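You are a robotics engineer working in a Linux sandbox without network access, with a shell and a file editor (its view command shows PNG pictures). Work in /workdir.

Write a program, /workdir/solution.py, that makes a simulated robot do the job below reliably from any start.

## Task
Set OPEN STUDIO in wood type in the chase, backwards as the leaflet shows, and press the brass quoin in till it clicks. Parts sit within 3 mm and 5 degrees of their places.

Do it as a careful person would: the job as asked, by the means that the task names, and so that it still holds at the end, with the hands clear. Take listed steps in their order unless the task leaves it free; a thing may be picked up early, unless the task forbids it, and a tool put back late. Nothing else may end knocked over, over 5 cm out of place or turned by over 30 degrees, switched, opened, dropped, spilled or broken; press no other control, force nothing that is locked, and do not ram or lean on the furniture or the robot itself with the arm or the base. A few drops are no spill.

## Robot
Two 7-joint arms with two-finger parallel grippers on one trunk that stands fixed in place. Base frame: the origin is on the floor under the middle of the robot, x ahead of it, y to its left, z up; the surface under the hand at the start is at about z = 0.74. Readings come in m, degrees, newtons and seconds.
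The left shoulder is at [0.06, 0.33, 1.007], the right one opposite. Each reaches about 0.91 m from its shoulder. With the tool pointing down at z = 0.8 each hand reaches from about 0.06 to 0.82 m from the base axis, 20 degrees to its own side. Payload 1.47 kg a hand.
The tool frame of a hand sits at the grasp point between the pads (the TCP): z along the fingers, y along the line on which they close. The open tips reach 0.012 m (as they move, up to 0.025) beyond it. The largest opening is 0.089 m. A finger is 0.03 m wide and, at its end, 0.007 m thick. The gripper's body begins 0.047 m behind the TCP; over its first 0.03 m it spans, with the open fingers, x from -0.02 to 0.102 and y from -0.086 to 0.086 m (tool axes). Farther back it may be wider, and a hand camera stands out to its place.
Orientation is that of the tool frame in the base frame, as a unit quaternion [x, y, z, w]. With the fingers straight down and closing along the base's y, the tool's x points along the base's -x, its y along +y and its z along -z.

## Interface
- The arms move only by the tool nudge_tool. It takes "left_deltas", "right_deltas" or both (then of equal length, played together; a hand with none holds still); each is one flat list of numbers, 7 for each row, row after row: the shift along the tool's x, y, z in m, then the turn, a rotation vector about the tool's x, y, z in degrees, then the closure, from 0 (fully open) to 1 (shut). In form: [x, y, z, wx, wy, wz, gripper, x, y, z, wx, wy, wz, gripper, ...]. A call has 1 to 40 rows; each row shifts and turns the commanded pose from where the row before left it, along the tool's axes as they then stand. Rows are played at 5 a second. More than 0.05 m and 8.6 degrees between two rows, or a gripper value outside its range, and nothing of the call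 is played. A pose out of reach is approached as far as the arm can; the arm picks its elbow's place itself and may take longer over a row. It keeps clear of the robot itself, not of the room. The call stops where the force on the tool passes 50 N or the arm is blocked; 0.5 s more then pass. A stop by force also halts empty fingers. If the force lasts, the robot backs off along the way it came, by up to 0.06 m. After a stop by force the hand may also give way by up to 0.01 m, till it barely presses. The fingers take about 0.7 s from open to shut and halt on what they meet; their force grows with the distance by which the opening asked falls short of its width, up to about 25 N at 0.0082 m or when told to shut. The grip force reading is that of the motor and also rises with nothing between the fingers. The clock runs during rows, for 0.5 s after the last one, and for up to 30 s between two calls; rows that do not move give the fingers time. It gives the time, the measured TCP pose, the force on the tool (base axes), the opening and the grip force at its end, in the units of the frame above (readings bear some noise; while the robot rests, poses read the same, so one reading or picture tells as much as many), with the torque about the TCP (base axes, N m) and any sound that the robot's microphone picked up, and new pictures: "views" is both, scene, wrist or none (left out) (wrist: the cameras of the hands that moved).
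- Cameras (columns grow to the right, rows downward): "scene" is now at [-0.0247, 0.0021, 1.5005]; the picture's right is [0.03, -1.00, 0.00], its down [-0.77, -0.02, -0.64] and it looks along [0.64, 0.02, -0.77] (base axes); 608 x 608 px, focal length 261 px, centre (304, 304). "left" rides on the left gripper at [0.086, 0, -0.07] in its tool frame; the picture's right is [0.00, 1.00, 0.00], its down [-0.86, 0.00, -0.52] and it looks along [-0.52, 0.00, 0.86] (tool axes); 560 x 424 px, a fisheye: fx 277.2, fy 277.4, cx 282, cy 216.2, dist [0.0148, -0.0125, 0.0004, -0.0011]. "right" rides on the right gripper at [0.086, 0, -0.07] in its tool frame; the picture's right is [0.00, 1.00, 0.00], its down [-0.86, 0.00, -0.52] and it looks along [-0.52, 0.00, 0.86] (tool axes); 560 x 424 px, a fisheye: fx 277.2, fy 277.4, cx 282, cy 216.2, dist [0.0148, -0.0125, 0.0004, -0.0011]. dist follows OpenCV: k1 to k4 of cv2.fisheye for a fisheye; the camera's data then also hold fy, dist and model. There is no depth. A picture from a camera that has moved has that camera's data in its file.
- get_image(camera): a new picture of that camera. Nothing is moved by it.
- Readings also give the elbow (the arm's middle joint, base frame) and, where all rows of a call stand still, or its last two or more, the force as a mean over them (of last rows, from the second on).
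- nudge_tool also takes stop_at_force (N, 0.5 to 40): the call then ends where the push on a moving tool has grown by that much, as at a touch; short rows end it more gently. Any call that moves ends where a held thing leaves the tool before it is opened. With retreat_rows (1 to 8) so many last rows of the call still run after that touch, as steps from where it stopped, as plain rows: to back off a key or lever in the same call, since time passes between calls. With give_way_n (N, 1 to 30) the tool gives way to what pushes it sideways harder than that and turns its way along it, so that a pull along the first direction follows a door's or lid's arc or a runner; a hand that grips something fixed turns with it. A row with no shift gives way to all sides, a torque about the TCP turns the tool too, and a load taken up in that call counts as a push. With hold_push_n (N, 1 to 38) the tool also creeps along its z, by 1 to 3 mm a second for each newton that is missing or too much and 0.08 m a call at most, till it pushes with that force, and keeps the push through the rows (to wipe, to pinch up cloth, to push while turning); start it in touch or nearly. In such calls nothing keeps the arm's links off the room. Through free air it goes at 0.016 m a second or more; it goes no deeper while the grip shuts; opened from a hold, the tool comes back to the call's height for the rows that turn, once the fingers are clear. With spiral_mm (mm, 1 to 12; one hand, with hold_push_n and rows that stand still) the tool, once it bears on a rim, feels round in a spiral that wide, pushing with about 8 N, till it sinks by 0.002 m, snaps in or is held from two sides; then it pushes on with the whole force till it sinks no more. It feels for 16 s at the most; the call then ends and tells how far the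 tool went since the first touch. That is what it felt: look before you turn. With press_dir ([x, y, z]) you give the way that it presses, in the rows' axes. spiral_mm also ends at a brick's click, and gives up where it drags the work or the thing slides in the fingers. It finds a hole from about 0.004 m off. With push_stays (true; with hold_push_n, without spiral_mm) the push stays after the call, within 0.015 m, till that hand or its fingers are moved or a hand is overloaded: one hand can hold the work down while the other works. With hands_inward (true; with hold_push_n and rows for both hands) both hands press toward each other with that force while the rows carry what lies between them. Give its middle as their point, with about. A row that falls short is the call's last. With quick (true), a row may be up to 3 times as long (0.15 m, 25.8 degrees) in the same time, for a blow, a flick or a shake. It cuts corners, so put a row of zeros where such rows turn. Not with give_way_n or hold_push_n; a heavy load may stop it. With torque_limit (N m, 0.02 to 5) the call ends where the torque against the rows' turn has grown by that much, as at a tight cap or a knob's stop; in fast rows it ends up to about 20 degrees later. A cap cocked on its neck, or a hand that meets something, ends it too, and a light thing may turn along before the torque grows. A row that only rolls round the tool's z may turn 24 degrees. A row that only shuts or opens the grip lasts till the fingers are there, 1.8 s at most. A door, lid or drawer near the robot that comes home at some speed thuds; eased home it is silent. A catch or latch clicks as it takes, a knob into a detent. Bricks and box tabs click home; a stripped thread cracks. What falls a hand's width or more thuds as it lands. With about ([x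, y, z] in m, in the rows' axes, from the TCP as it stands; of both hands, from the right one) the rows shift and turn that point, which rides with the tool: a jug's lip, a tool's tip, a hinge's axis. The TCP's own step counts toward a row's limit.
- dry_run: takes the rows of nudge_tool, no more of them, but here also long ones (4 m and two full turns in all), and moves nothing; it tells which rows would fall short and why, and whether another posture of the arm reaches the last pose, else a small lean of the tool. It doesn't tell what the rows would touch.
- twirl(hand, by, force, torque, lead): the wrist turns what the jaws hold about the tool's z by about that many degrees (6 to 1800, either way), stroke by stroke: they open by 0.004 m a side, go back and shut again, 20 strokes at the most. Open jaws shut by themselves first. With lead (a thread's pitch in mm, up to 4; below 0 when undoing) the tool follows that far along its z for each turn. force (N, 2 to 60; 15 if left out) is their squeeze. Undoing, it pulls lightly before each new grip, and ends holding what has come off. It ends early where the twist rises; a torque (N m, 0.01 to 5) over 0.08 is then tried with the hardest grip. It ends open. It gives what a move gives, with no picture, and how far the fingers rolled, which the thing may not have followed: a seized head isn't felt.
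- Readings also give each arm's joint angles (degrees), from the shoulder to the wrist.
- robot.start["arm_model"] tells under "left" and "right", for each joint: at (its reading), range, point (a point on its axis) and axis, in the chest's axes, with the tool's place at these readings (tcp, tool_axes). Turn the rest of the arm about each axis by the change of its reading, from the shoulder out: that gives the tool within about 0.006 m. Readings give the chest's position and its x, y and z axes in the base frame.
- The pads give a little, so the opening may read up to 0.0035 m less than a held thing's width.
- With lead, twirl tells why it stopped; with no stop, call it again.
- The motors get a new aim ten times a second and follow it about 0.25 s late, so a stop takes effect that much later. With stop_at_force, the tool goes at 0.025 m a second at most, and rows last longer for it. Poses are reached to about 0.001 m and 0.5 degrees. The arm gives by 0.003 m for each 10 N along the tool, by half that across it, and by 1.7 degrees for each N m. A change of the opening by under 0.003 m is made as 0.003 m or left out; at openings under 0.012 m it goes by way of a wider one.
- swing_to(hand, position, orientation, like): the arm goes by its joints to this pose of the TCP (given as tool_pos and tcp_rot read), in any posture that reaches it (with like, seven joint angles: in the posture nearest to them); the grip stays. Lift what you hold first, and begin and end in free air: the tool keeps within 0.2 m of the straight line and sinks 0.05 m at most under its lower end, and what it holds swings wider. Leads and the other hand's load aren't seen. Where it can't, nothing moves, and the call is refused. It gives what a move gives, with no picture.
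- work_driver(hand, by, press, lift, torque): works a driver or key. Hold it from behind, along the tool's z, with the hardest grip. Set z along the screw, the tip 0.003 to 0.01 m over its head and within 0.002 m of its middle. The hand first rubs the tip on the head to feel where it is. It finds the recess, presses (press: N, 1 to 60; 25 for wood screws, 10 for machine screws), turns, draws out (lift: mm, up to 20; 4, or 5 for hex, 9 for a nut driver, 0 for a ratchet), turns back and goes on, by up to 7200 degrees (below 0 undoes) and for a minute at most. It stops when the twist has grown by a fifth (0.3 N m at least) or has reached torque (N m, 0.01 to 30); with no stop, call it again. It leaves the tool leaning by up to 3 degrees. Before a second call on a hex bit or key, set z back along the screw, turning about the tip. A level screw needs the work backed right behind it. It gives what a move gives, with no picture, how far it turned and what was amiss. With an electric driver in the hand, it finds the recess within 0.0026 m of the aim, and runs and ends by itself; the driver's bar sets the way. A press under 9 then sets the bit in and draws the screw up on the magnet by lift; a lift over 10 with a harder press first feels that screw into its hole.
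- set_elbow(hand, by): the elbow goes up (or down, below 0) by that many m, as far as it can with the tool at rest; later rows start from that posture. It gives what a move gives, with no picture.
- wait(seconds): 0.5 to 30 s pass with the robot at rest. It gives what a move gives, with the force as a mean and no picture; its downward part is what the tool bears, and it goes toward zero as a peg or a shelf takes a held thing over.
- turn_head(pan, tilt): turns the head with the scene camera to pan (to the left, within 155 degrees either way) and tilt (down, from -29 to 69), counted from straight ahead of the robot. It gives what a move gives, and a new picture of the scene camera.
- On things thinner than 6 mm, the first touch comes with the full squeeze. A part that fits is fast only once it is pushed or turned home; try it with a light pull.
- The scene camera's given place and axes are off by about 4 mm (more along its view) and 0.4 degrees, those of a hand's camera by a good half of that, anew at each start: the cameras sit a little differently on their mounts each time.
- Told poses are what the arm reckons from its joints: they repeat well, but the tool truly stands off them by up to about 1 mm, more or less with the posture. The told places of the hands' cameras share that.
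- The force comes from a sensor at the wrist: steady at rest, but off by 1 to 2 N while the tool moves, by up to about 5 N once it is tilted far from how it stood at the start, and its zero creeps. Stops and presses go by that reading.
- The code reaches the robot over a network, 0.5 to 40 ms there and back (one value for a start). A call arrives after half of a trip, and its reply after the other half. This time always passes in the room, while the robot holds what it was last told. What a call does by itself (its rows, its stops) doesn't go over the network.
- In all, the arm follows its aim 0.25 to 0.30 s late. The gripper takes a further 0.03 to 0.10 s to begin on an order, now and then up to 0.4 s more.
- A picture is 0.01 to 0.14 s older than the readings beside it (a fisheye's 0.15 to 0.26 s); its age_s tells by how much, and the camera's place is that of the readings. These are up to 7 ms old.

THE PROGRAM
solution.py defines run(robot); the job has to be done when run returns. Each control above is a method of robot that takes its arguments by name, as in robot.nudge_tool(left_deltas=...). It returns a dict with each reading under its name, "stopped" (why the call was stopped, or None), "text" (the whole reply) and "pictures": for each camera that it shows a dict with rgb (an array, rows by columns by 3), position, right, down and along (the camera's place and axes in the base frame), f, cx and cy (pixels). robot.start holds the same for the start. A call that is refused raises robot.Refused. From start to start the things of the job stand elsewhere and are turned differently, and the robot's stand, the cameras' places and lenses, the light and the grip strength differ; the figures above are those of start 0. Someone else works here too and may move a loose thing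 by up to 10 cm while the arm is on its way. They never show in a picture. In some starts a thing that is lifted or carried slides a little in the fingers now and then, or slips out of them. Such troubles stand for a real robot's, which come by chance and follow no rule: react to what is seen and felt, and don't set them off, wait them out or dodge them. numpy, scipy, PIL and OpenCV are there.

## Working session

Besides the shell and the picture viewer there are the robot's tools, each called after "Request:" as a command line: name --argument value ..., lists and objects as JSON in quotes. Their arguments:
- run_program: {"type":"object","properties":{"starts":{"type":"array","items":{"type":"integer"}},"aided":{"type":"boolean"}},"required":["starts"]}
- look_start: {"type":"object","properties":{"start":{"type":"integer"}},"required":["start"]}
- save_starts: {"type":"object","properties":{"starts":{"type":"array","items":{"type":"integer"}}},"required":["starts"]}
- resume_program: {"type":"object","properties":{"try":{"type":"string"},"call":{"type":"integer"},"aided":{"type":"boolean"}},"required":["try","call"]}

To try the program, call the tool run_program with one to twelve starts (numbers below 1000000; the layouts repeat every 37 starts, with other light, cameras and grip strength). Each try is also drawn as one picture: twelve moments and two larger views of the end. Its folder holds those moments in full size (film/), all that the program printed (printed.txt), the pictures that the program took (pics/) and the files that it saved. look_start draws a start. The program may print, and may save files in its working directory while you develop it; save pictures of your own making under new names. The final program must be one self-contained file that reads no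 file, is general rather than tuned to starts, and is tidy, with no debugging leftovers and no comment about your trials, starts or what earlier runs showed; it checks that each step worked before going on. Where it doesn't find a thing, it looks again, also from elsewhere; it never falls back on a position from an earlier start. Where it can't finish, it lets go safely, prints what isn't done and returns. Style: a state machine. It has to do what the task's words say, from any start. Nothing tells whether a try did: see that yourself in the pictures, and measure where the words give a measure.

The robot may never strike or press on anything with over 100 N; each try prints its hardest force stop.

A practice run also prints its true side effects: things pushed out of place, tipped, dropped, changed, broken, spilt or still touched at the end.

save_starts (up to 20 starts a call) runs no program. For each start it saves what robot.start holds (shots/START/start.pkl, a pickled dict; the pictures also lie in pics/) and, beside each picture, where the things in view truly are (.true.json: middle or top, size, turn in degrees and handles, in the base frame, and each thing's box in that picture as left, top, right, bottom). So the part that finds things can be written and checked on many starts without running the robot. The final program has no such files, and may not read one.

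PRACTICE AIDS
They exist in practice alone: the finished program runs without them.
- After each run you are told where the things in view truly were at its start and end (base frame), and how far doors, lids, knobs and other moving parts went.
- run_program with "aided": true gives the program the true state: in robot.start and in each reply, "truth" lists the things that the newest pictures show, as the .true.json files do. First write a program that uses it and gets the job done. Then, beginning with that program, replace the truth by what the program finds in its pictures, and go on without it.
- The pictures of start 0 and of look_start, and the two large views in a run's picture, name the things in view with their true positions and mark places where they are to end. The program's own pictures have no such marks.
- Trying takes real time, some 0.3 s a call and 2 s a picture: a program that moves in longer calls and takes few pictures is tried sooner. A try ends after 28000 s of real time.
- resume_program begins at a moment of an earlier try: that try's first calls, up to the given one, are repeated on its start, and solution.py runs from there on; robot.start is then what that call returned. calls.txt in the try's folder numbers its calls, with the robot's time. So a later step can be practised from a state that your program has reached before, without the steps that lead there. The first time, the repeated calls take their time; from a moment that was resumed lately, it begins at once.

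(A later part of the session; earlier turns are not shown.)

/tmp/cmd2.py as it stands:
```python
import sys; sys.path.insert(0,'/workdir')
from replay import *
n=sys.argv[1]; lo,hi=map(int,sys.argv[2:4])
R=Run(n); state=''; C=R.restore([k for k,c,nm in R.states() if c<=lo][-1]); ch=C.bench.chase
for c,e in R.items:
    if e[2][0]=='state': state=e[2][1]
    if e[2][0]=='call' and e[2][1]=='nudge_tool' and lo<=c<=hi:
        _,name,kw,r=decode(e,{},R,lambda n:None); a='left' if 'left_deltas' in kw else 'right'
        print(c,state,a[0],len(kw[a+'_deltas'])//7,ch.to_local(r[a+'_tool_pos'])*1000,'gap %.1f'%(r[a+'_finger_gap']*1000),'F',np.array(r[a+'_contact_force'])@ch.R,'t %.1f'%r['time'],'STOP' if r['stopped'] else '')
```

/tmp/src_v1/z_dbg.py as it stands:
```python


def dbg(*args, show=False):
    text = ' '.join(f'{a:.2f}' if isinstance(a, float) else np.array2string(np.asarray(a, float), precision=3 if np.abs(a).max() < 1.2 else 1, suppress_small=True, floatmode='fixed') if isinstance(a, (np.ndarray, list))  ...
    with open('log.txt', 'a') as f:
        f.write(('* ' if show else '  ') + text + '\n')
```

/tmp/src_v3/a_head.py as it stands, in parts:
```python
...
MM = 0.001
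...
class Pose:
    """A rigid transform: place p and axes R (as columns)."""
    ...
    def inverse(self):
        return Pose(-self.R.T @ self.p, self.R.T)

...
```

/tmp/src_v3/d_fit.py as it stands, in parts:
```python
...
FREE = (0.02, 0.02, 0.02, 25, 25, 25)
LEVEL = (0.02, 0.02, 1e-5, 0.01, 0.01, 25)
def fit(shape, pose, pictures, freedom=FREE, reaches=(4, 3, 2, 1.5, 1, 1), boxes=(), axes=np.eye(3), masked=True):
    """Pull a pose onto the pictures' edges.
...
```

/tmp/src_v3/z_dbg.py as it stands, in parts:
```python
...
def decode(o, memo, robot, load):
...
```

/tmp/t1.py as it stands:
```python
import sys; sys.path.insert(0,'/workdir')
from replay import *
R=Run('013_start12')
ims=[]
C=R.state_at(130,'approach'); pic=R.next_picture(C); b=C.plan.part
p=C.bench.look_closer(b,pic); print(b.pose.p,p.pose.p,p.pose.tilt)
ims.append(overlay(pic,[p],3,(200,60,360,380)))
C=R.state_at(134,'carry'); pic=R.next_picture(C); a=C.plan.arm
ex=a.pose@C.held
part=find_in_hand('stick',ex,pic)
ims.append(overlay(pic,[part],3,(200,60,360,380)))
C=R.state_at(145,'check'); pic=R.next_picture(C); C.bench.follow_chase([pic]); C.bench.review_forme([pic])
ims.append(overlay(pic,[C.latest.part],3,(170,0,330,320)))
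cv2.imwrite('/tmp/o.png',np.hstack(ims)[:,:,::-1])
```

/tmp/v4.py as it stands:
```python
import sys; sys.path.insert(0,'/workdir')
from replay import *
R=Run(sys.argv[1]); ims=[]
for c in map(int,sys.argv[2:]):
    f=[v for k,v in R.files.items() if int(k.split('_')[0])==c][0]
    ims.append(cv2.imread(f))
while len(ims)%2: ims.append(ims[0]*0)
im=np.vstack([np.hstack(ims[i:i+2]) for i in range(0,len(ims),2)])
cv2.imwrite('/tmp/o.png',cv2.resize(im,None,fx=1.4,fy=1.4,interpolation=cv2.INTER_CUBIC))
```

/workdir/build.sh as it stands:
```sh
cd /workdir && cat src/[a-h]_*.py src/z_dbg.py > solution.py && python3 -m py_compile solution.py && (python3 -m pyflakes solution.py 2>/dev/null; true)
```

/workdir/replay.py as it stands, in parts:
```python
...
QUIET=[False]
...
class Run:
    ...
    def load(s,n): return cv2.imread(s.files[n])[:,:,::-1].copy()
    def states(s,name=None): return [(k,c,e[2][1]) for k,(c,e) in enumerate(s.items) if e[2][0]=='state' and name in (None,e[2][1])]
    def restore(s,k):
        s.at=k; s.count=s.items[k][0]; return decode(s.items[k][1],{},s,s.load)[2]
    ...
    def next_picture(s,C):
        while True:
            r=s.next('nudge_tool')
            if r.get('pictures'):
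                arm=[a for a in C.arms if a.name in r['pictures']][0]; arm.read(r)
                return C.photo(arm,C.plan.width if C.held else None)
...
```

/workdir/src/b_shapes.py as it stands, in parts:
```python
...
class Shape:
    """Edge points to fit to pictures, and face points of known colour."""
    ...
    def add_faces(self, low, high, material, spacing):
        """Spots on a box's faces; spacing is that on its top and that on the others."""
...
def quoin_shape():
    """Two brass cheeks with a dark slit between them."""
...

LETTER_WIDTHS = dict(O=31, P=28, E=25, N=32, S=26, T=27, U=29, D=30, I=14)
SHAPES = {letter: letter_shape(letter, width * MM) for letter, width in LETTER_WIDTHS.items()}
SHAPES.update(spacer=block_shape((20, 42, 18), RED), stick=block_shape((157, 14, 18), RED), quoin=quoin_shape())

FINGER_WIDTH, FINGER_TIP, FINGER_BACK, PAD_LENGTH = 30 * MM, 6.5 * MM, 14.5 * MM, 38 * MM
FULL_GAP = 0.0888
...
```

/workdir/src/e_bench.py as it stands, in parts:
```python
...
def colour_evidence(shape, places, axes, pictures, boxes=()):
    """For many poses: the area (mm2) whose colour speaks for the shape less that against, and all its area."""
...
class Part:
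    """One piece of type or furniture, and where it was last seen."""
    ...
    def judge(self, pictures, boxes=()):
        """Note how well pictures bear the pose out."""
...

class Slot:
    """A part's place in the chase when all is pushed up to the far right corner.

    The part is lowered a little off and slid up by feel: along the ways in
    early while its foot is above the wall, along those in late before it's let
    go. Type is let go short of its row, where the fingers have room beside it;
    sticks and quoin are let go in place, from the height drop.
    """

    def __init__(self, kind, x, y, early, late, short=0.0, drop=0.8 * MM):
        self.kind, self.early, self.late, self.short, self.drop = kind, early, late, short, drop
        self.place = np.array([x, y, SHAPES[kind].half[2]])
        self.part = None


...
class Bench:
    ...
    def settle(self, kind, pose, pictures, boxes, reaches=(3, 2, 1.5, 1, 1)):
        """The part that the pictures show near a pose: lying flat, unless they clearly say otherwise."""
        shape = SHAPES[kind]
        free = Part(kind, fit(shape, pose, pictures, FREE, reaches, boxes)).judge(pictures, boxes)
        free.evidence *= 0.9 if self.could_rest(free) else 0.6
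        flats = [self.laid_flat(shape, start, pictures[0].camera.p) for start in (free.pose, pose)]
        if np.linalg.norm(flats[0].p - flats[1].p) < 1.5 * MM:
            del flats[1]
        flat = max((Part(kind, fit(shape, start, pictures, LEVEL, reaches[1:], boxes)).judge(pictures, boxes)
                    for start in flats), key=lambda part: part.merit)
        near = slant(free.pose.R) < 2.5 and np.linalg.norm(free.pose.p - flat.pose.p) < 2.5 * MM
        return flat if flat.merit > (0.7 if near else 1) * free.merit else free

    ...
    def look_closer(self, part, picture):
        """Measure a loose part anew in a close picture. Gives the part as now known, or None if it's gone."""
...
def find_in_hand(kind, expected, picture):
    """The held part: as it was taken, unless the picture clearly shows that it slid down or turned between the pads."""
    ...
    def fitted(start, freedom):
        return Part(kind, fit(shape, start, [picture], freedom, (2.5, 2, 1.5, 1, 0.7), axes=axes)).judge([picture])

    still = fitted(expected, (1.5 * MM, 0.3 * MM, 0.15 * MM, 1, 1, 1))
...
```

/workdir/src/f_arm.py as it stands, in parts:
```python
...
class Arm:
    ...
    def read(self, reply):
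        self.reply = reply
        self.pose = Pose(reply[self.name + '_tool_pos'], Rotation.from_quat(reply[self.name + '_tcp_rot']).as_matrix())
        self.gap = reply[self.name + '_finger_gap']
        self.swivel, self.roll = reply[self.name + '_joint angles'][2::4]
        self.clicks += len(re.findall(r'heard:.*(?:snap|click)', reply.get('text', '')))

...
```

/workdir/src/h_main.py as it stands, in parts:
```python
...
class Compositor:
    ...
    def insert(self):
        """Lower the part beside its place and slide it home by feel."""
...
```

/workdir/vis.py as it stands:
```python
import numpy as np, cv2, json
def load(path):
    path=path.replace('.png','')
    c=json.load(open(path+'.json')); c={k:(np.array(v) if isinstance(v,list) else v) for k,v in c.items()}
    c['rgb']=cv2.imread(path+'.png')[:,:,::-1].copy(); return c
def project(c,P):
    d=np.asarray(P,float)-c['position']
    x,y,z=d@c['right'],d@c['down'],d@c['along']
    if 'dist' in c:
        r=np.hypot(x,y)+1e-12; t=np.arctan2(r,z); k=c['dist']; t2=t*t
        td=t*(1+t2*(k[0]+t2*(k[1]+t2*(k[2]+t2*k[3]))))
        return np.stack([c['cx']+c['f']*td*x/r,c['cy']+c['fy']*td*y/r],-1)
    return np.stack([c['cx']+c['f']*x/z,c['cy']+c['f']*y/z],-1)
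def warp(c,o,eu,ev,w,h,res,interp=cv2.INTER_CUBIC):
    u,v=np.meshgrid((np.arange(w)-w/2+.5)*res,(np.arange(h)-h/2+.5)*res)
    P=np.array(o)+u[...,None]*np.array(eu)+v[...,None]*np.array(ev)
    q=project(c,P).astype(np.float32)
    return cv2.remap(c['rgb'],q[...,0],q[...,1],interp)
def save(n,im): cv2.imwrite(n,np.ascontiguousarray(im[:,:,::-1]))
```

View /tmp/o.png

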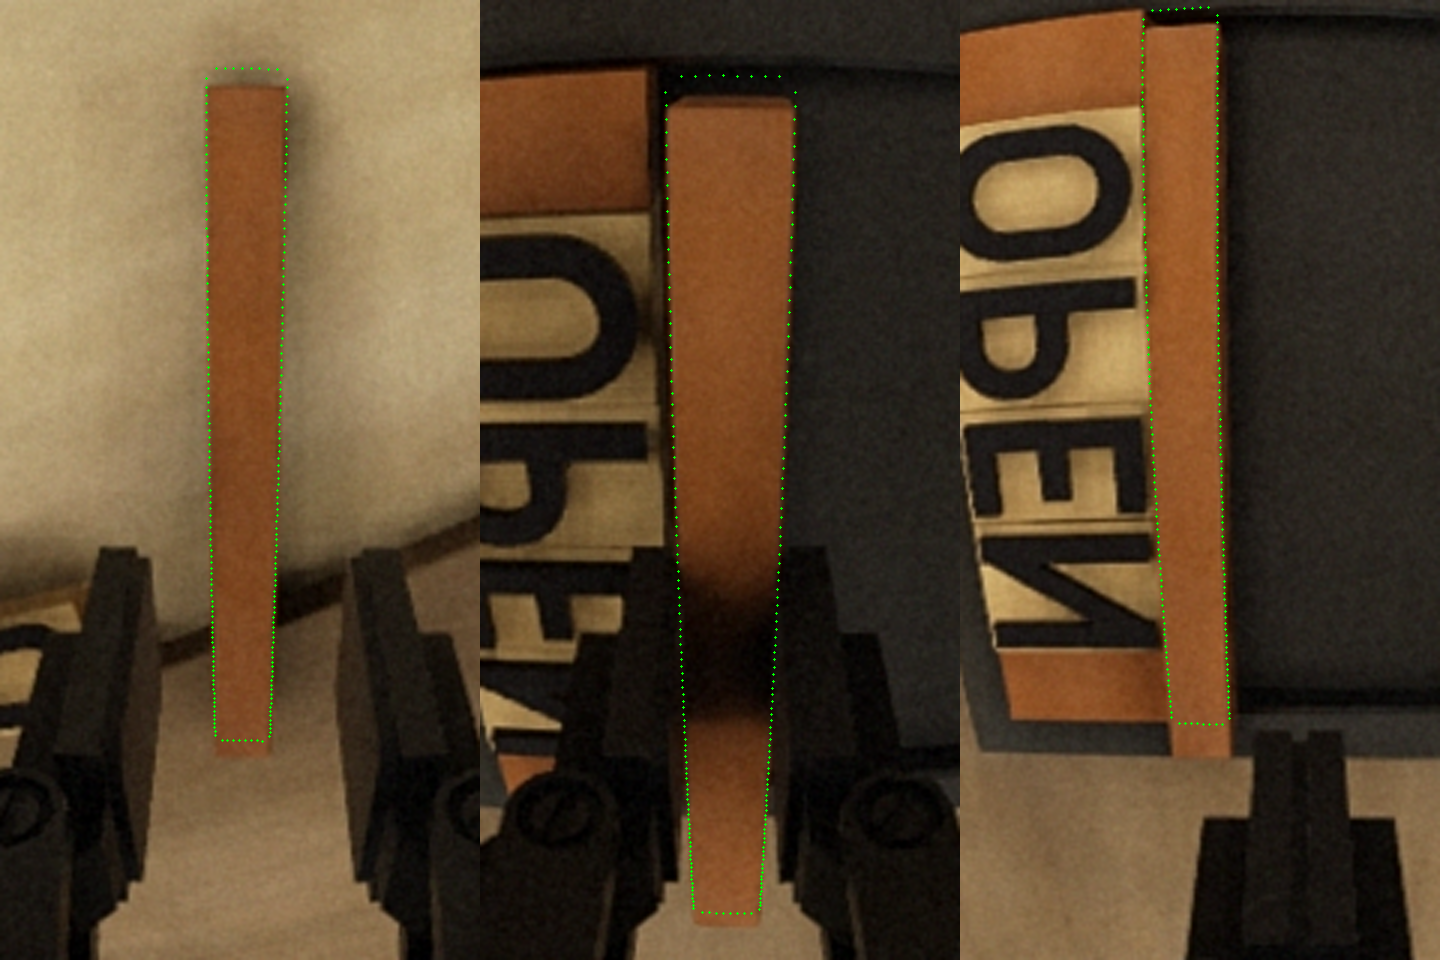

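```bash
cd /workdir; python3 /tmp/v4.py 013_start19 137 141 152 158; python3 /tmp/cmd2.py 013_start19 137 158
```

```text
137 approach l 14 [-374.89  -17.99   94.6 ] gap 27.9 F [ 0.   0.1 -0. ] t 374.8 
138 grip l 16 [-375.47  -15.59   33.4 ] gap 27.9 F [0. 0. 0.] t 378.7 
139 grip l 1 [-375.37  -15.59   33.5 ] gap 14.1 F [0.  0.3 0.3] t 379.7 
140 grip l 4 [-375.88  -14.99   73.4 ] gap 14.1 F [ 0.1  0.2 -0.4] t 381.0 
141 carry l 21 [-0.09 12.83 66.23] gap 14.1 F [ 0.1 -0.  -0.3] t 385.8 
142 insert l 8 [-0.3  10.83 50.33] gap 14.1 F [ 0.3  0.1 -0.3] t 388.1 
143 insert l 14 [ 0.62 18.23 50.12] gap 14.1 F [-0.01 -2.1   0.2 ] t 391.5 
144 insert l 2 [ 0.52 18.33 50.22] gap 14.1 F [ 0.29 -2.5   0.  ] t 392.4 
145 insert l 1 [-0.08 18.43 50.42] gap 18.7 F [0.2 0.1 0. ] t 393.4 
146 insert l 5 [  0.32  18.53 108.82] gap 18.7 F [0.4 0.2 0.3] t 395.1 
147 push l 5 [-0.95 -5.47 63.93] gap 0.0 F [0.1 0.3 0.1] t 396.6 
148 push l 1 [-0.65 -5.57 64.13] gap 0.0 F [ 0.3 -0.1  0. ] t 397.4 
149 push l 9 [ 0.45 -5.87 38.03] gap 0.0 F [-0.  -0.3  2.3] t 399.7 
150 push l 17 [ 0.89  5.02 37.93] gap 0.0 F [ 0.1 -1.2  3. ] t 403.6 
151 push l 2 [ 0.48  4.03 38.03] gap 0.0 F [0.3 1.2 2.6] t 404.6 
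152 check l 10 [-45.12   3.26 109.62] gap 0.0 F [0.4 0.1 0.1] t 407.1 
153 push l 6 [  3.83 -13.28  64.83] gap 0.0 F [0.2 0.1 0.1] t 410.3 
154 push l 1 [  3.43 -13.28  64.93] gap 0.0 F [0.3 0.1 0.2] t 411.0 
155 push l 10 [  2.84 -11.78  36.93] gap 0.0 F [0.3 0.1 0.2] t 413.6 
156 push l 23 [ 2.58  1.92 37.43] gap 0.0 F [ 0.3 -0.3  0.8] t 418.1 STOP
157 push l 2 [ 2.47 -0.18 37.33] gap 0.0 F [0.4 0.2 0.1] t 419.1 
158 check l 10 [-43.03  -0.04 109.92] gap 0.0 F [0.3 0.2 0.2] t 421.6 
```

View /tmp/o.png

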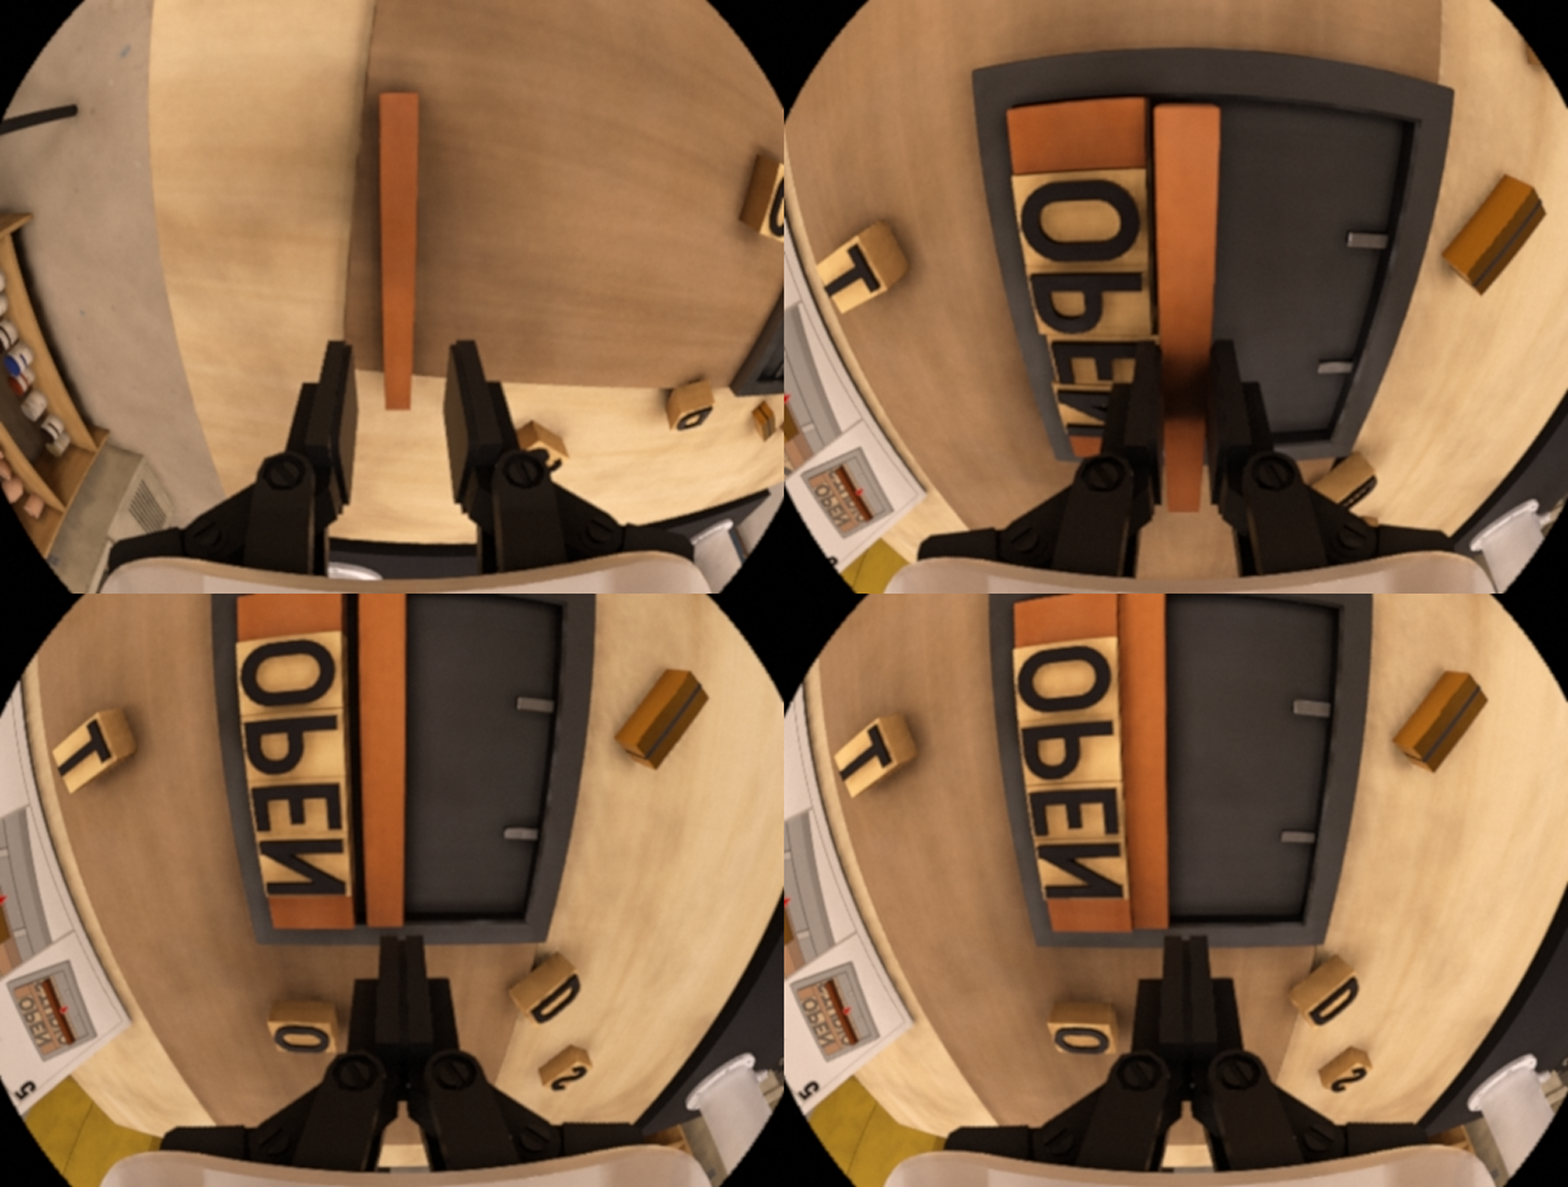

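```bash
cd /workdir; cat > /tmp/rel2.py <<'E'
import sys; sys.path.insert(0,'/workdir')
from replay import *
for d in sorted(glob.glob('runs/01[0-3]_*')):
    n=d.split('/')[1]; R=Run(n)
    log=open(d+'/log.txt').read().split('\n')
    for k,c,nm in R.states('insert'):
        e=R.items[k][1]
        C=decode(e,{},R,lambda n:np.zeros((424,560,3),np.uint8))[2] if False else None
        # cheap test on the log
        i=[j for j,l in enumerate(log) if l.startswith('  insert %d '%c)][0]
        kind=[l for l in log[:i] if l.startswith('* plan')][-1].split()[2]
        if kind!='stick': continue
        out=[];prev=None
        for cc,ee in R.items[k+1:]:
            if ee[2][0]=='state': break
            if ee[2][0]=='call' and ee[2][1]=='nudge_tool':
                _,name,kw,r=decode(ee,{},R,lambda n:None); a='left' if 'left_deltas' in kw else 'right'
                if r[a+'_finger_gap']>0.016: out.append('open F%.1f'%r[a+'_contact_force'][0]); break
                x=r[a+'_tool_pos'][0]*1000
                out.append('%+.1f F%.1f%s'%(x-(prev or x),r[a+'_contact_force'][0],'S' if r['stopped'] else '')); prev=x
        after=[l for l in log[i:i+30] if 'forme stick' in l]
        print(n,c,' | '.join(out),'=>',after[-1].split('stick')[1] if after else '')
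E
python3 /tmp/rel2.py
```

```text
010_start0 145 +0.0 F-0.1 | +4.5 F-1.1S | +0.0 F-1.0 | open F0.1 =>  [-0.068 -0.720] -0.12 0.97 0.74
010_start0 275 +0.0 F0.2 | +7.2 F-1.1S | -0.8 F-0.1 | open F0.3 =>  [ 0.124 -0.559] -0.08 0.97 0.79
010_start5 152 +0.0 F0.2 | +4.1 F-0.8S | +0.0 F-0.7 | open F0.3 =>  [ 0.043 -0.303] 0.08 0.96 0.74
010_start5 311 +0.0 F-0.7 | +7.8 F-1.7S | +0.0 F-1.4 | open F-1.0 =>  [-0.681 -0.191] 0.15 0.98 0.79
010_start8 138 +0.0 F-0.2 | +4.0 F-1.1S | +0.0 F-0.9 | open F0.1 =>  [ 0.365 -0.451] -0.03 0.95 0.72
010_start8 300 +0.0 F-0.1 | +7.9 F-0.6S | +0.0 F-0.3 | open F-0.1 =>  [ 0.364 -0.603] -0.18 0.99 0.80
010_start9 136 +0.0 F-0.2 | +5.3 F-1.7S | -0.8 F-0.8 | open F-0.6 =>  [-0.069 -0.296] 0.02 0.97 0.72
010_start9 274 +0.0 F0.5 | +7.5 F-0.2S | +0.0 F0.0 | open F0.5 =>  [ 0.215 -0.421] -0.03 0.99 0.79
011_start3 200 +0.0 F-0.1 | +3.4 F-0.1 | +0.0 F-0.2 | open F0.0 =>  [-0.294 -0.394] 0.09 0.95 0.70
011_start3 357 +0.0 F0.0 | +7.2 F-1.2S | -1.2 F0.2 | open F0.0 =>  [-0.277 -0.277] 0.17 0.92 0.71
011_start4 178 +0.0 F-0.4 | +5.5 F-1.5S | -0.1 F-1.3 | open F-0.5 =>  [-0.1 -1.3] -0.08 0.97 0.74
011_start4 374 +0.0 F-0.4 | +10.0 F-1.1S | +0.0 F-1.0 | open F-0.3 =>  [ 0.484 -0.639] -0.13 0.97 0.83
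011_start6 221 +0.0 F-0.8 | +5.0 F-1.9S | +0.0 F-1.6 | open F-0.9 =>  [-0.349 -0.499] -0.11 0.98 0.75
011_start6 484 +0.0 F0.2 | +8.2 F-0.8S | +0.0 F-0.7 | open F0.1 =>  [-0.307 -0.298] -0.10 0.96 0.80
012_start1 147 +0.0 F0.0 | +5.1 F-1.1S | -0.9 F-0.3 | open F-0.2 =>  [-0.730 -0.392] 0.75 0.97 0.62
012_start1 293 +0.0 F0.1 | +7.6 F-1.1S | -0.8 F-0.6 | open F-0.3 =>  [-0.535 -0.591] 0.05 0.97 0.82
012_start10 139 +0.0 F-0.1 | +5.2 F-0.9S | +0.0 F-0.8 | open F-0.3 =>  [-0.340 -0.018] 0.07 0.97 0.80
012_start10 273 +0.0 F0.7 | +5.8 F-0.2S | -1.1 F0.5 | open F0.5 =>  [0.040 0.080] -0.09 0.97 0.79
012_start11 144 +0.0 F-0.6 | +3.3 F-1.4S | +0.0 F-1.3 | open F-0.7 =>  [-0.492 -0.584] 0.02 0.93 0.69
012_start11 282 +0.0 F0.1 | +9.0 F-0.9S | +0.0 F-0.6 | open F0.0 =>  [ 0.330 -0.338] -0.00 0.97 0.80
012_start12 139 +0.0 F0.0 | +3.9 F-0.8S | +0.0 F-0.2 | open F-0.1 =>  [0.342 0.182] -0.13 0.79 0.77
012_start12 260 +0.0 F0.3S | -1.2 F0.2 => 
012_start12 263 +0.0 F0.3S | -0.2 F0.2 => 
012_start12 266 +0.0 F0.3S | -0.1 F0.1 => 
012_start12 308 +0.0 F0.2S | -0.7 F0.0 => 
012_start12 320 +0.0 F-0.2S | -0.4 F0.2 => 
012_start12 332 +0.0 F0.1S | +0.2 F0.1 => 
012_start12 344 +0.0 F0.0 | +2.5 F-0.6S | +0.0 F-0.4 | open F0.0 =>  [-0.623 -1.175] 0.35 0.88 0.74
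012_start13 142 +0.0 F0.1 | +3.2 F-1.7 | +0.0 F-0.8 | -0.8 F0.0 | open F-0.1 =>  [-0.958 -0.531] 0.01 0.94 0.71
012_start13 276 +0.0 F-0.3 | +7.5 F-1.2S | +0.0 F-1.0 | open F-0.5 =>  [-0.019 -0.000] -0.02 0.97 0.75
012_start14 144 +0.0 F0.1 | +5.0 F-2.4 | +0.1 F-2.2 | open F0.1 =>  [ 0.429 -0.168] -0.18 0.98 0.76
012_start15 140 +0.0 F-0.6 | +4.8 F-1.4S | -0.3 F-0.8 | open F-0.6 =>  [-0.341 -0.682] 0.01 0.96 0.75
012_start15 281 +0.0 F0.2 | +5.4 F-0.9S | +0.0 F-0.6 | open F-0.1 =>  [ 0.563 -0.397] -0.05 0.97 0.83
012_start7 151 +0.0 F-0.1 | +3.7 F-0.9S | +0.0 F-0.6 | open F-0.3 =>  [ 0.505 -0.458] -0.09 0.94 0.73
012_start7 307 +0.0 F0.2 | +8.6 F-0.8S | +0.0 F-0.4 | open F0.0 =>  [-0.221 -0.201] -0.02 0.95 0.83
013_start12 135 +0.0 F0.2 | +2.8 F-0.2 | +0.0 F-0.2 | open F0.1 =>  [-0.001  0.364] -0.32 0.91 0.78
013_start12 289 +0.0 F0.2 | +5.8 F-0.8S | -0.2 F-0.4 | open F0.2 =>  [-0.321 -0.480] -0.08 0.95 0.79
013_start14 150 +0.0 F0.0 | +6.0 F-0.2 | -1.3 F0.1 | open F0.0 =>  [-0.407 -0.206] -0.17 0.97 0.74
013_start14 301 +0.0 F-0.5 | +3.4 F-1.6S | +0.0 F-1.2 | open F-0.5 =>  [-0.199 -0.532] -0.15 0.98 0.74
013_start15 128 +0.0 F-0.5 | +5.1 F-0.9S | -1.2 F-0.5 | open F-0.4 =>  [ 0.152 -0.689] -0.02 0.94 0.74
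013_start15 256 +0.0 F0.1 | +6.7 F-0.8S | -0.5 F0.1 | open F0.0 =>  [-0.299 -0.397] -0.00 0.96 0.83
013_start16 137 +0.0 F-0.5 | +4.3 F-1.7S | +0.0 F-1.5 | open F-0.6 =>  [-0.070 -0.207] 0.02 0.98 0.80
013_start16 282 +0.0 F0.4 | +3.1 F-1.7 | -0.1 F-0.7 | -1.0 F0.4 | open F0.4 =>  [ 0.615 -0.507] 0.06 0.96 0.81
013_start17 138 +0.0 F0.4 | +2.1 F-0.5S | +0.0 F-0.4 | open F0.2 =>  [ 0.442 -0.552] 0.02 0.96 0.72
013_start17 286 +0.0 F-0.1 | +5.0 F-1.2S | -0.9 F-0.1 | open F-0.2 =>  [-0.806 -0.355] -0.02 0.98 0.80
013_start18 169 +0.0 F0.0 | +4.4 F-2.3 | -0.6 F0.1 | -0.5 F0.2 | open F0.2 =>  [ 0.349 -0.260] 0.01 0.98 0.76
013_start18 329 +0.0 F-0.2 | +3.6 F-1.3S | -0.9 F-0.4 | open F-0.4 =>  [-0.098 -0.547] -0.06 0.98 0.73
013_start19 141 +0.0 F0.1 | +7.4 F-2.1 | +0.1 F-2.5 | open F0.1 =>  [ 2.3 -0.6] -0.01 0.96 0.47
013_start19 362 +0.0 F-0.5 | +4.6 F-1.6S | +0.0 F-2.1S | +0.0 F-1.7 | open F-0.5 =>  [ 0.0 -4.6] 0.09 0.98 0.74
013_start7 134 +0.0 F-0.1 | +6.2 F-0.8S | -0.6 F-0.3 | open F0.0 =>  [-0.284 -0.412] -0.06 0.95 0.74
013_start7 288 +0.0 F0.3 | +4.3 F-0.6S | +0.0 F-0.3 | open F0.3 =>  [ 0.265 -0.377] -0.15 0.96 0.85
```

```bash
cd /workdir; cp -r src /tmp/src_v4; cat /tmp/ed.py; cat /tmp/det.py; cat /tmp/dinf.py; grep -h "^\* touch" runs/01[0-3]*/log.txt | cut -c1-60 | head -40
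```

```text
def sub(path, old, new, count=1):
    s=open(path).read()
    assert s.count(old)>=1, (path, old[:60])
    assert count!=1 or s.count(old)==1, (path, 'many', old[:60])
    open(path,'w').write(s.replace(old,new))
def between(path, a, b, new):
    s=open(path).read(); i=s.index(a); j=s.index(b,i) if b else len(s)
    open(path,'w').write(s[:i]+new+s[j:])
A,B,C,D,E,F,G,H,Z=['/workdir/src/'+n+'.py' for n in 'a_head b_shapes c_picture d_fit e_bench f_arm g_plan h_main z_dbg'.split()]
import sys,time; sys.path.insert(0,'/workdir')
from dev import *
for s in map(int,sys.argv[1:]):
    t0=time.time(); B,P,T,i=bench_of(s); B.discover(P); out=[]; used=set(); errs=[]
    for t in T:
        k=kind(t)
        if not k: continue
        d=[np.linalg.norm((p.pose.p-t['centre'])[:2]) for p in B.loose]; j=int(np.argmin(d)); p=B.loose[j]
        if d[j]>.012: out.append(f'MISSING {k}'); continue
        used.add(j); errs.append(d[j])
        if p.kind!=k or abs(p.pose.tilt-t['tilt'])>6 or d[j]>.003: out.append(f"{k}/{t['tilt']}->{p.kind}/{p.pose.tilt:.0f} {d[j]*1000:.1f}")
    out+=[f'FALSE {p.kind} {p.pose.p}' for j,p in enumerate(B.loose) if j not in used]
    print(s,'%.0fs'%(time.time()-t0),len(B.loose),'err %.1f'%(1000*max(errs)),'mincol %.2f minedge %.2f'%(min(p.colour for p in B.loose),min(p.edges for p in B.loose)),out,flush=True)
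import sys; sys.path.insert(0,'/workdir')
from replay import *
R=Run(sys.argv[1])
for k,c,n in R.states('insert'):
    C=R.restore(k)
    if not np.isfinite(C.drop()):
        slot=C.slot; b=C.bench; g=C.held.inverse(); print(c,slot.kind,'grip',g.p*1000,tool_angles(g.R),'plan',C.plan.grip.p*1000,tool_angles(C.plan.grip.R))
        w=2*SHAPES[slot.kind].half[1]; hand=hand_boxes(w,w+0.005); T=C.plan.goal@g
        names=[('loose',p.kind,p.box) for p in b.loose]+[('chase',i,x) for i,x in enumerate(b.chase_boxes())]+[('set',o.kind,(b.chase@Pose(o.place),o.part.shape.half+(-0.0014,-0.0014,0))) for o in b.slots if o.part]
        for h in (0.8,3,5):
            print(h,[(a,k2,round(clearance(T.p[None]+h*MM*UP,T.R[None],hand,[x])[0]*1000,1)) for a,k2,x in names if clearance(T.p[None]+h*MM*UP,T.R[None],hand,[x])[0]<0.004])
* touch [0.679 0.560 0.725]
* touch [ 0.437 -0.193  1.165]
* touch [0.5 0.0 1.5]
* touch [ 0.5 -0.0  1.5]
* touch [0.0 0.1 4.1]
* touch [ 0.3 -0.0  4.1]
* touch [ 0.2 -0.6  2.0]
* touch [ 0.4 -0.1  2.8]
* touch [0.3 0.2 2.6]
* touch [ 0.753 -0.093  0.747]
* touch [ 0.2 -0.5  2.9]
* touch [-1.0  0.0  3.0]
* touch [0.000 0.197 0.733]
* touch [ 0.542 -0.024  0.828] [89.9 -0.0  0.0]
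* touch [ 0.7 -0.1  1.6] [90.1 -0.0  0.0]
* touch [0.892 0.313 1.121] [90.1 -0.0  0.0]
* touch [ 1.0 -0.5  2.0] [89.8 -0.0  0.0]
* touch [-0.252 -0.338  1.120] [90.0 -0.0  0.0]
* touch [0.687 0.676 0.688] [90.0 -0.0  0.0]
* touch [-0.0 -0.1  1.7] [89.7 -0.0  0.0]
* touch [ 0.3 -0.7  1.7] [89.8 -0.0  0.0]
* touch [ 0.3 -0.1  1.4] [89.9 -0.0  0.0]
* touch [ 0.3 -0.2  1.2] [90.0 -0.0  0.0]
* touch [-0.4 -0.6  1.5] [-90.1  -0.0   0.0]
* touch [ 0.1 -0.1  1.5] [-90.0  -0.0   0.0]
* touch [0.0 0.3 1.3] [-90.1  -0.0   0.0]
```

```bash
cd /workdir; cat > /tmp/e1.py <<'E'
import sys; sys.path.insert(0,'/tmp'); from ed import *
sub(B,'''LETTER_WIDTHS = dict(''','''def ends_shape(block, length):
    """The two ends of a long block, finely spotted."""
    shape, half = Shape(2 * block.half), np.array([length / 2, *block.half[1:]])
    for s in (-1, 1):
        middle = s * (block.half - half)
        shape.add_faces(middle - half, middle + half, block.material[0], (1 * MM, 2 * MM))
    return shape


LETTER_WIDTHS = dict(''')
sub(B,'''quoin=quoin_shape())
''','''quoin=quoin_shape())
STICK_ENDS = ends_shape(SHAPES['stick'], 20 * MM)
''')
sub(E,'''class Slot:
''','''def fit_part(kind, pose, pictures, freedom, reaches, boxes=(), axes=np.eye(3)):
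    """Fit and judge a part. A stick's long edges don't tell where it lies along them, so its ends are sought first."""
    shape = SHAPES[kind]
    if kind == 'stick':
        pose = fit(shape, pose, pictures, freedom, reaches[:3], boxes, axes)
        shifts = np.arange(-18, 19) * MM
        places = pose.p + np.outer(shifts, pose.R[:, 0])
        evidence = colour_evidence(STICK_ENDS, places, np.array([pose.R] * len(shifts)), pictures, boxes)[0]
        pose = Pose(places[np.argmax(evidence - 3 * np.abs(shifts) / MM)], pose.R)
    return Part(kind, fit(shape, pose, pictures, freedom, reaches, boxes, axes)).judge(pictures, boxes)


class Slot:
''')
sub(E,'''        free = Part(kind, fit(shape, pose, pictures, FREE, reaches, boxes)).judge(pictures, boxes)
''','''        free = fit_part(kind, pose, pictures, FREE, reaches, boxes)
''')
sub(E,'''        flat = max((Part(kind, fit(shape, start, pictures, LEVEL, reaches[1:], boxes)).judge(pictures, boxes)
                    for start in flats), key=lambda part: part.merit)
''','''        flat = max((fit_part(kind, start, pictures, LEVEL, reaches[1:], boxes) for start in flats), key=lambda part: part.merit)
''')
sub(E,'''        return Part(kind, fit(shape, start, [picture], freedom, (2.5, 2, 1.5, 1, 0.7), axes=axes)).judge([picture])
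''','''        return fit_part(kind, start, [picture], freedom, (2.5, 2, 1.5, 1, 0.7), axes=axes)
''')
E
python3 /tmp/e1.py; sh build.sh; python3 /tmp/t1.py >/dev/null; cat > /tmp/st.py <<'E'
import sys; sys.path.insert(0,'/workdir')
from replay import *
QUIET[0]=True
# hover and in-hand fits of sticks against the truth of the start
for d in sorted(glob.glob('runs/'+sys.argv[1])):
    n=d.split('/')[1]; R=Run(n); s=int(n.split('start')[1])%37
    T=[t for t in json.load(open(f'shots/{s}/pics/000_scene.true.json'))['things'] if 'stick' in t['name']]
    log=open(d+'/log.txt').read().split('\n')
    for k,c,nm in R.states():
        if nm not in('approach','carry'): continue
        i=[j for j,l in enumerate(log) if l.startswith('  %s %d '%(nm,c))][0]
        if [l for l in log[:i] if l.startswith('* plan')][-1].split()[2]!='stick': continue
        C=R.restore(k); pic=R.next_picture(C)
        if nm=='approach':
            b=C.plan.part; t=min(T,key=lambda t:np.linalg.norm(b.pose.p-t['centre']))
            p=C.bench.look_closer(b,pic)
            if p is None: print(n,c,'gone'); continue
            print(n,c,'hover: survey',b.pose.R.T@(b.pose.p-t['centre'])*1000,'now',b.pose.R.T@(p.pose.p-t['centre'])*1000,'tilt %.1f/%d c%.2f e%.2f'%(p.pose.tilt,t['tilt'],p.colour,p.edges))
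        else:
            ex=C.plan.arm.pose@C.held; p=find_in_hand('stick',ex,pic); ch=ex.inverse()@p.pose
            print(n,c,'   hand',ch.p*1000,Rotation.from_matrix(ch.R).as_rotvec(degrees=True),'c%.2f e%.2f'%(p.colour,p.edges),'| old',[l for l in log[i:i+6] if 'in hand' in l][:1] and [l for l in log[i:i+6] if 'in hand' in l][0][10:55])
E
python3 /tmp/st.py '013_*' > /tmp/a.txt & python3 /tmp/st.py '012_*' > /tmp/b.txt; wait; cat /tmp/a.txt /tmp/b.txt
```

```text
013_start12 128 hover: survey [12.22 -0.4   0.2 ] now [ 0.09  0.49 -0.4 ] tilt 5.1/6 c0.91 e0.90
013_start12 130 hover: survey [ 6.69  0.46 -7.22] now [ 0.36  1.54 -0.32] tilt 6.0/6 c0.86 e0.89
013_start12 134    hand [-3.49  0.13  0.14] [-0.2   1.58 -0.14] c0.75 e0.89 | old [0.212 0.110 0.000] [-0.181  1.197 -0.129] 0.
013_start12 284 hover: survey [ 0.49 -0.17 -0.22] now [-0.6  -0.32 -0.22] tilt 0.0/0 c0.96 e0.87
013_start12 288    hand [-0.57 -0.02 -0.03] [ 0.71 -0.23 -0.56] c0.65 e0.95 | old [-0.599 -0.037 -0.018] [ 0.572 -0.196 -0.563]
013_start14 145 hover: survey [ 0.15  0.29 -0.59] now [-0.32 -0.07 -0.59] tilt 0.0/0 c0.99 e0.92
013_start14 149    hand [-1.12 -0.    0.02] [-0.01  0.28 -0.62] c0.92 e0.89 | old [ 0.522 -0.019  0.006] [ 0.008  0.180 -0.614]
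013_start14 296 hover: survey [-0.02 -0.11  0.73] now [-0.08 -0.29  0.84] tilt 8.2/8 c0.94 e0.89
013_start14 300    hand [ 0.21  0.02 -0.04] [-0.02 -0.92 -0.46] c0.91 e0.94 | old [ 0.138  0.019 -0.029] [-0.022 -0.711 -0.460]
013_start15 123 hover: survey [-0.64  0.19  0.08] now [-0.39  0.03  0.08] tilt 0.0/0 c0.96 e0.94
013_start15 127    hand [-1.24  0.03 -0.02] [-0.1   0.75 -0.28] c0.81 e0.91 | old [ 0.769  0.026 -0.030] [-0.083  0.610 -0.281]
013_start15 251 hover: survey [ 0.12 -0.18  0.08] now [1.61 0.32 0.08] tilt 0.0/0 c0.88 e0.93
013_start15 255    hand [-1.31 -0.02  0.04] [-0.01  0.19 -0.06] c0.74 e0.87 | old [ 0.432 -0.019  0.013] [ 0.011  0.138 -0.062]
013_start16 132 hover: survey [0.32 0.42 0.31] now [ 0.37 -0.23  0.31] tilt 0.0/0 c0.96 e0.93
013_start16 136    hand [-0.26  0.07 -0.05] [-0.13  0.39  0.07] c0.80 e0.90 | old [-0.133  0.073 -0.045] [-0.136  0.049  0.080]
013_start16 277 hover: survey [-0.75 -0.65  0.31] now [ 0.38 -0.71  0.31] tilt 0.0/0 c0.99 e0.91
013_start16 281    hand [-0.17  0.01 -0.08] [0.   0.08 0.24] c0.76 e0.89 | old [-0.161  0.012 -0.038] [-0.008  0.057  0.243]
013_start17 133 hover: survey [-0.41  0.67 -0.78] now [ 0.72  0.21 -0.78] tilt 0.0/0 c0.99 e0.94
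013_start17 137    hand [-0.57  0.02  0.11] [ 0.08  0.17 -0.1 ] c0.77 e0.90 | old [0.550 0.005 0.071] [ 0.055  0.607 -0.095] 0.
013_start17 281 hover: survey [ 0.41 -0.07 -0.78] now [-0.52 -0.6  -0.78] tilt 0.0/0 c0.99 e0.93
013_start17 285    hand [0.4  0.02 0.04] [ 0.13 -0.31 -0.07] c0.80 e0.91 | old [0.394 0.009 0.016] [ 0.061 -0.304 -0.072] 0.
013_start18 151 hover: survey [-0.31  0.75 -0.67] now [ 0.55  0.25 -0.67] tilt 0.0/0 c0.98 e0.95
012_start1 142 hover: survey [-0.36 -0.13 -0.93] now [-0.64 -0.1  -0.93] tilt 0.0/0 c0.99 e0.93
012_start1 146    hand [ 0.38 -0.03  0.05] [0.04 0.08 0.04] c0.81 e0.94 | old [ 0.396 -0.033  0.024] [0.045 0.041 0.037] 0.
012_start1 288 hover: survey [-0.07  0.62 -0.93] now [ 0.57 -0.52 -0.93] tilt 0.0/0 c0.97 e0.93
012_start1 292    hand [-1.42 -0.05  0.08] [ 0.01  0.   -0.14] c0.74 e0.90 | old [-0.096 -0.044  0.051] [ 0.025  0.439 -0.158]
012_start10 134 hover: survey [ 1.12 -0.67 -0.63] now [-0.39 -1.11 -0.63] tilt 0.0/0 c0.93 e0.90
012_start10 138    hand [ 1.2  -0.01  0.03] [ 0.03 -1.17 -0.17] c0.90 e0.85 | old [-1.022 -0.006 -0.022] [ 0.032 -0.814 -0.170]
012_start10 268 hover: survey [-0.27  0.14 -0.63] now [-0.13  0.12 -0.63] tilt 0.0/0 c0.98 e0.93
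012_start10 272    hand [-0.61  0.06  0.01] [-0.11  0.8  -0.15] c0.95 e0.85 | old [ 1.4  0.1 -0.0] [-0.102  0.623 -0.147] 0.86 
012_start11 139 hover: survey [-0.91  0.27 -0.18] now [ 0.23  0.89 -0.18] tilt 0.0/0 c0.98 e0.91
012_start11 143    hand [ 0.53  0.04 -0.02] [-0.07  0.51  0.03] c0.91 e0.90 | old [ 0.555  0.038 -0.015] [-0.070  0.413  0.028]
012_start11 277 hover: survey [-0.56  0.52 -0.18] now [-0.02  0.01 -0.18] tilt 0.0/0 c0.98 e0.91
012_start11 281    hand [-1.21  0.06 -0.  ] [-0.09 -0.13  0.15] c0.96 e0.92 | old [0.352 0.053 0.003] [-0.070 -0.083  0.156] 0.
012_start12 134 hover: survey [12.96 -0.43  0.45] now [-2.1  -0.07  0.65] tilt 5.8/6 c0.96 e0.86
012_start12 138    hand [-13.28   0.22   0.16] [ 1.38  1.02 -0.13] c0.80 e0.87 | old [-0.420 -0.011 -0.044] [ 0.047  0.988 -0.166]
012_start12 255 hover: survey [ 41.51 165.21   9.14] now [ 41.44 166.03   9.59] tilt 4.2/0 c0.93 e0.84
012_start12 259    hand [-0.79  0.01 -0.  ] [-0.1   0.18 -0.17] c0.80 e0.78 | old [-0.699  0.016  0.006] [-0.042  0.145 -0.178]
012_start12 262    hand [-1.48  0.04  0.22] [-0.16  1.1   0.  ] c0.80 e0.77 | old [0.1 0.0 1.8] [-0.2  1.2  0.0] 0.81 0.82 chas
012_start12 265    hand [-1.28 -0.08  0.19] [-0.16  1.11  0.06] c0.83 e0.81 | old [-0.481 -0.057  0.066] [-0.047  0.355  0.038]
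012_start12 303 hover: survey [-174.9   224.72    0.2 ] now [-175.29  223.77    0.2 ] tilt 0.0/0 c0.98 e0.92
012_start12 307    hand [ 0.12  0.09 -0.17] [-0.09 -0.11  0.07] c0.81 e0.82 | old [ 0.157  0.088 -0.074] [-0.118 -0.167  0.079]
012_start12 315 hover: survey [-178.88  222.01    0.2 ] now [-178.88  222.01    0.2 ] tilt 0.0/0 c0.97 e0.89
012_start12 319    hand [ 0.23  0.06 -0.23] [-0.09 -0.12 -0.44] c0.78 e0.85 | old [ 0.270  0.053 -0.104] [-0.079 -0.170 -0.432]
012_start12 327 hover: survey [-178.89  223.33    0.2 ] now [-179.31  223.31    0.2 ] tilt 0.0/0 c0.95 e0.90
012_start12 331    hand [-0.15  0.05 -0.24] [-0.05 -0.28 -0.26] c0.79 e0.86 | old [-0.144  0.041 -0.107] [-0.060 -0.235 -0.259]
012_start12 339 hover: survey [-176.55  225.95    0.2 ] now [-176.62  225.59    0.2 ] tilt 0.0/0 c0.98 e0.91
012_start12 343    hand [ 0.15  0.06 -0.25] [-0.04 -0.4   0.02] c0.80 e0.86 | old [ 0.159  0.051 -0.107] [-0.058 -0.371  0.020]
012_start13 137 hover: survey [-0.04  0.94 -1.  ] now [ 0.04  0.23 -1.  ] tilt 0.0/0 c0.99 e0.92
012_start13 141    hand [1.05 0.06 0.06] [-0.04  0.39  0.06] c0.67 e0.94 | old [1.053 0.057 0.025] [-0.065  0.372  0.060] 0.
012_start13 271 hover: survey [-1.08  1.29 -1.  ] now [-0.16 -1.   -1.  ] tilt 0.0/0 c0.99 e0.91
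012_start13 275    hand [ 0.72 -0.08  0.07] [-0.35 -0.21  0.04] c0.77 e0.92 | old [ 0.589 -0.069  0.035] [-0.201 -0.035  0.044]
012_start14 139 hover: survey [ 0.21  0.14 -0.3 ] now [ 0.81 -0.13 -0.3 ] tilt 0.0/0 c0.88 e0.93
012_start14 143    hand [-0.86  0.08 -0.13] [ 0.03  2.31 -0.35] c0.91 e0.85 | old [-0.644  0.058 -0.069] [-0.0  1.5 -0.3] 0.91 
012_start15 135 hover: survey [-0.42 -0.16 -0.18] now [-0.54  0.46 -0.18] tilt 0.0/0 c0.98 e0.93
012_start15 139    hand [-0.54  0.01 -0.04] [-0.07  1.12 -0.32] c0.83 e0.92 | old [-0.434  0.012 -0.033] [-0.056  0.838 -0.327]
012_start15 276 hover: survey [ 0.3  -0.17 -0.18] now [-0.73  0.92 -0.18] tilt 0.0/0 c0.99 e0.90
012_start15 280    hand [-1.69  0.01  0.05] [-0.06  0.41 -0.27] c0.75 e0.88 | old [-1.8  0.0  0.6] [-0.034  0.895 -0.296] 0.76 
012_start7 132 hover: survey [-0.28 -0.27  0.18] now [0.95 0.06 0.18] tilt 0.0/0 c0.87 e0.92Traceback (most recent call last):
  File "/tmp/st.py", line 13, in <module>
    C=R.restore(k); pic=R.next_picture(C)
                        ~~~~~~~~~~~~~~^^^
  File "/workdir/replay.py", line 43, in next_picture
    return C.photo(arm,C.plan.width if C.held else None)
           ~~~~~~~^^^^^^^^^^^^^^^^^^^^^^^^^^^^^^^^^^^^^^
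  File "/workdir/src/h_main.py", line 94, in photo
    picture = HandPicture(*arm.shot(), gap or arm.gap, arm.mount)
                           ~~~~~~~~^^
  File "/workdir/src/f_arm.py", line 198, in shot
    return self.reply['pictures'][self.name], self.pose
           ~~~~~~~~~~~~~~~~~~~~~~^^^^^^^^^^^
KeyError: 'left'
Traceback (most recent call last):
  File "/tmp/st.py", line 13, in <module>
    C=R.restore(k); pic=R.next_picture(C)
                        ~~~~~~~~~~~~~~^^^
  File "/workdir/replay.py", line 43, in next_picture
    return C.photo(arm,C.plan.width if C.held else None)
           ~~~~~~~^^^^^^^^^^^^^^^^^^^^^^^^^^^^^^^^^^^^^^
  File "/workdir/src/h_main.py", line 94, in photo
    picture = HandPicture(*arm.shot(), gap or arm.gap, arm.mount)
                           ~~~~~~~~^^
  File "/workdir/src/f_arm.py", line 198, in shot
    return self.reply['pictures'][self.name], self.pose
           ~~~~~~~~~~~~~~~~~~~~~~^^^^^^^^^^^
KeyError: 'right'
```

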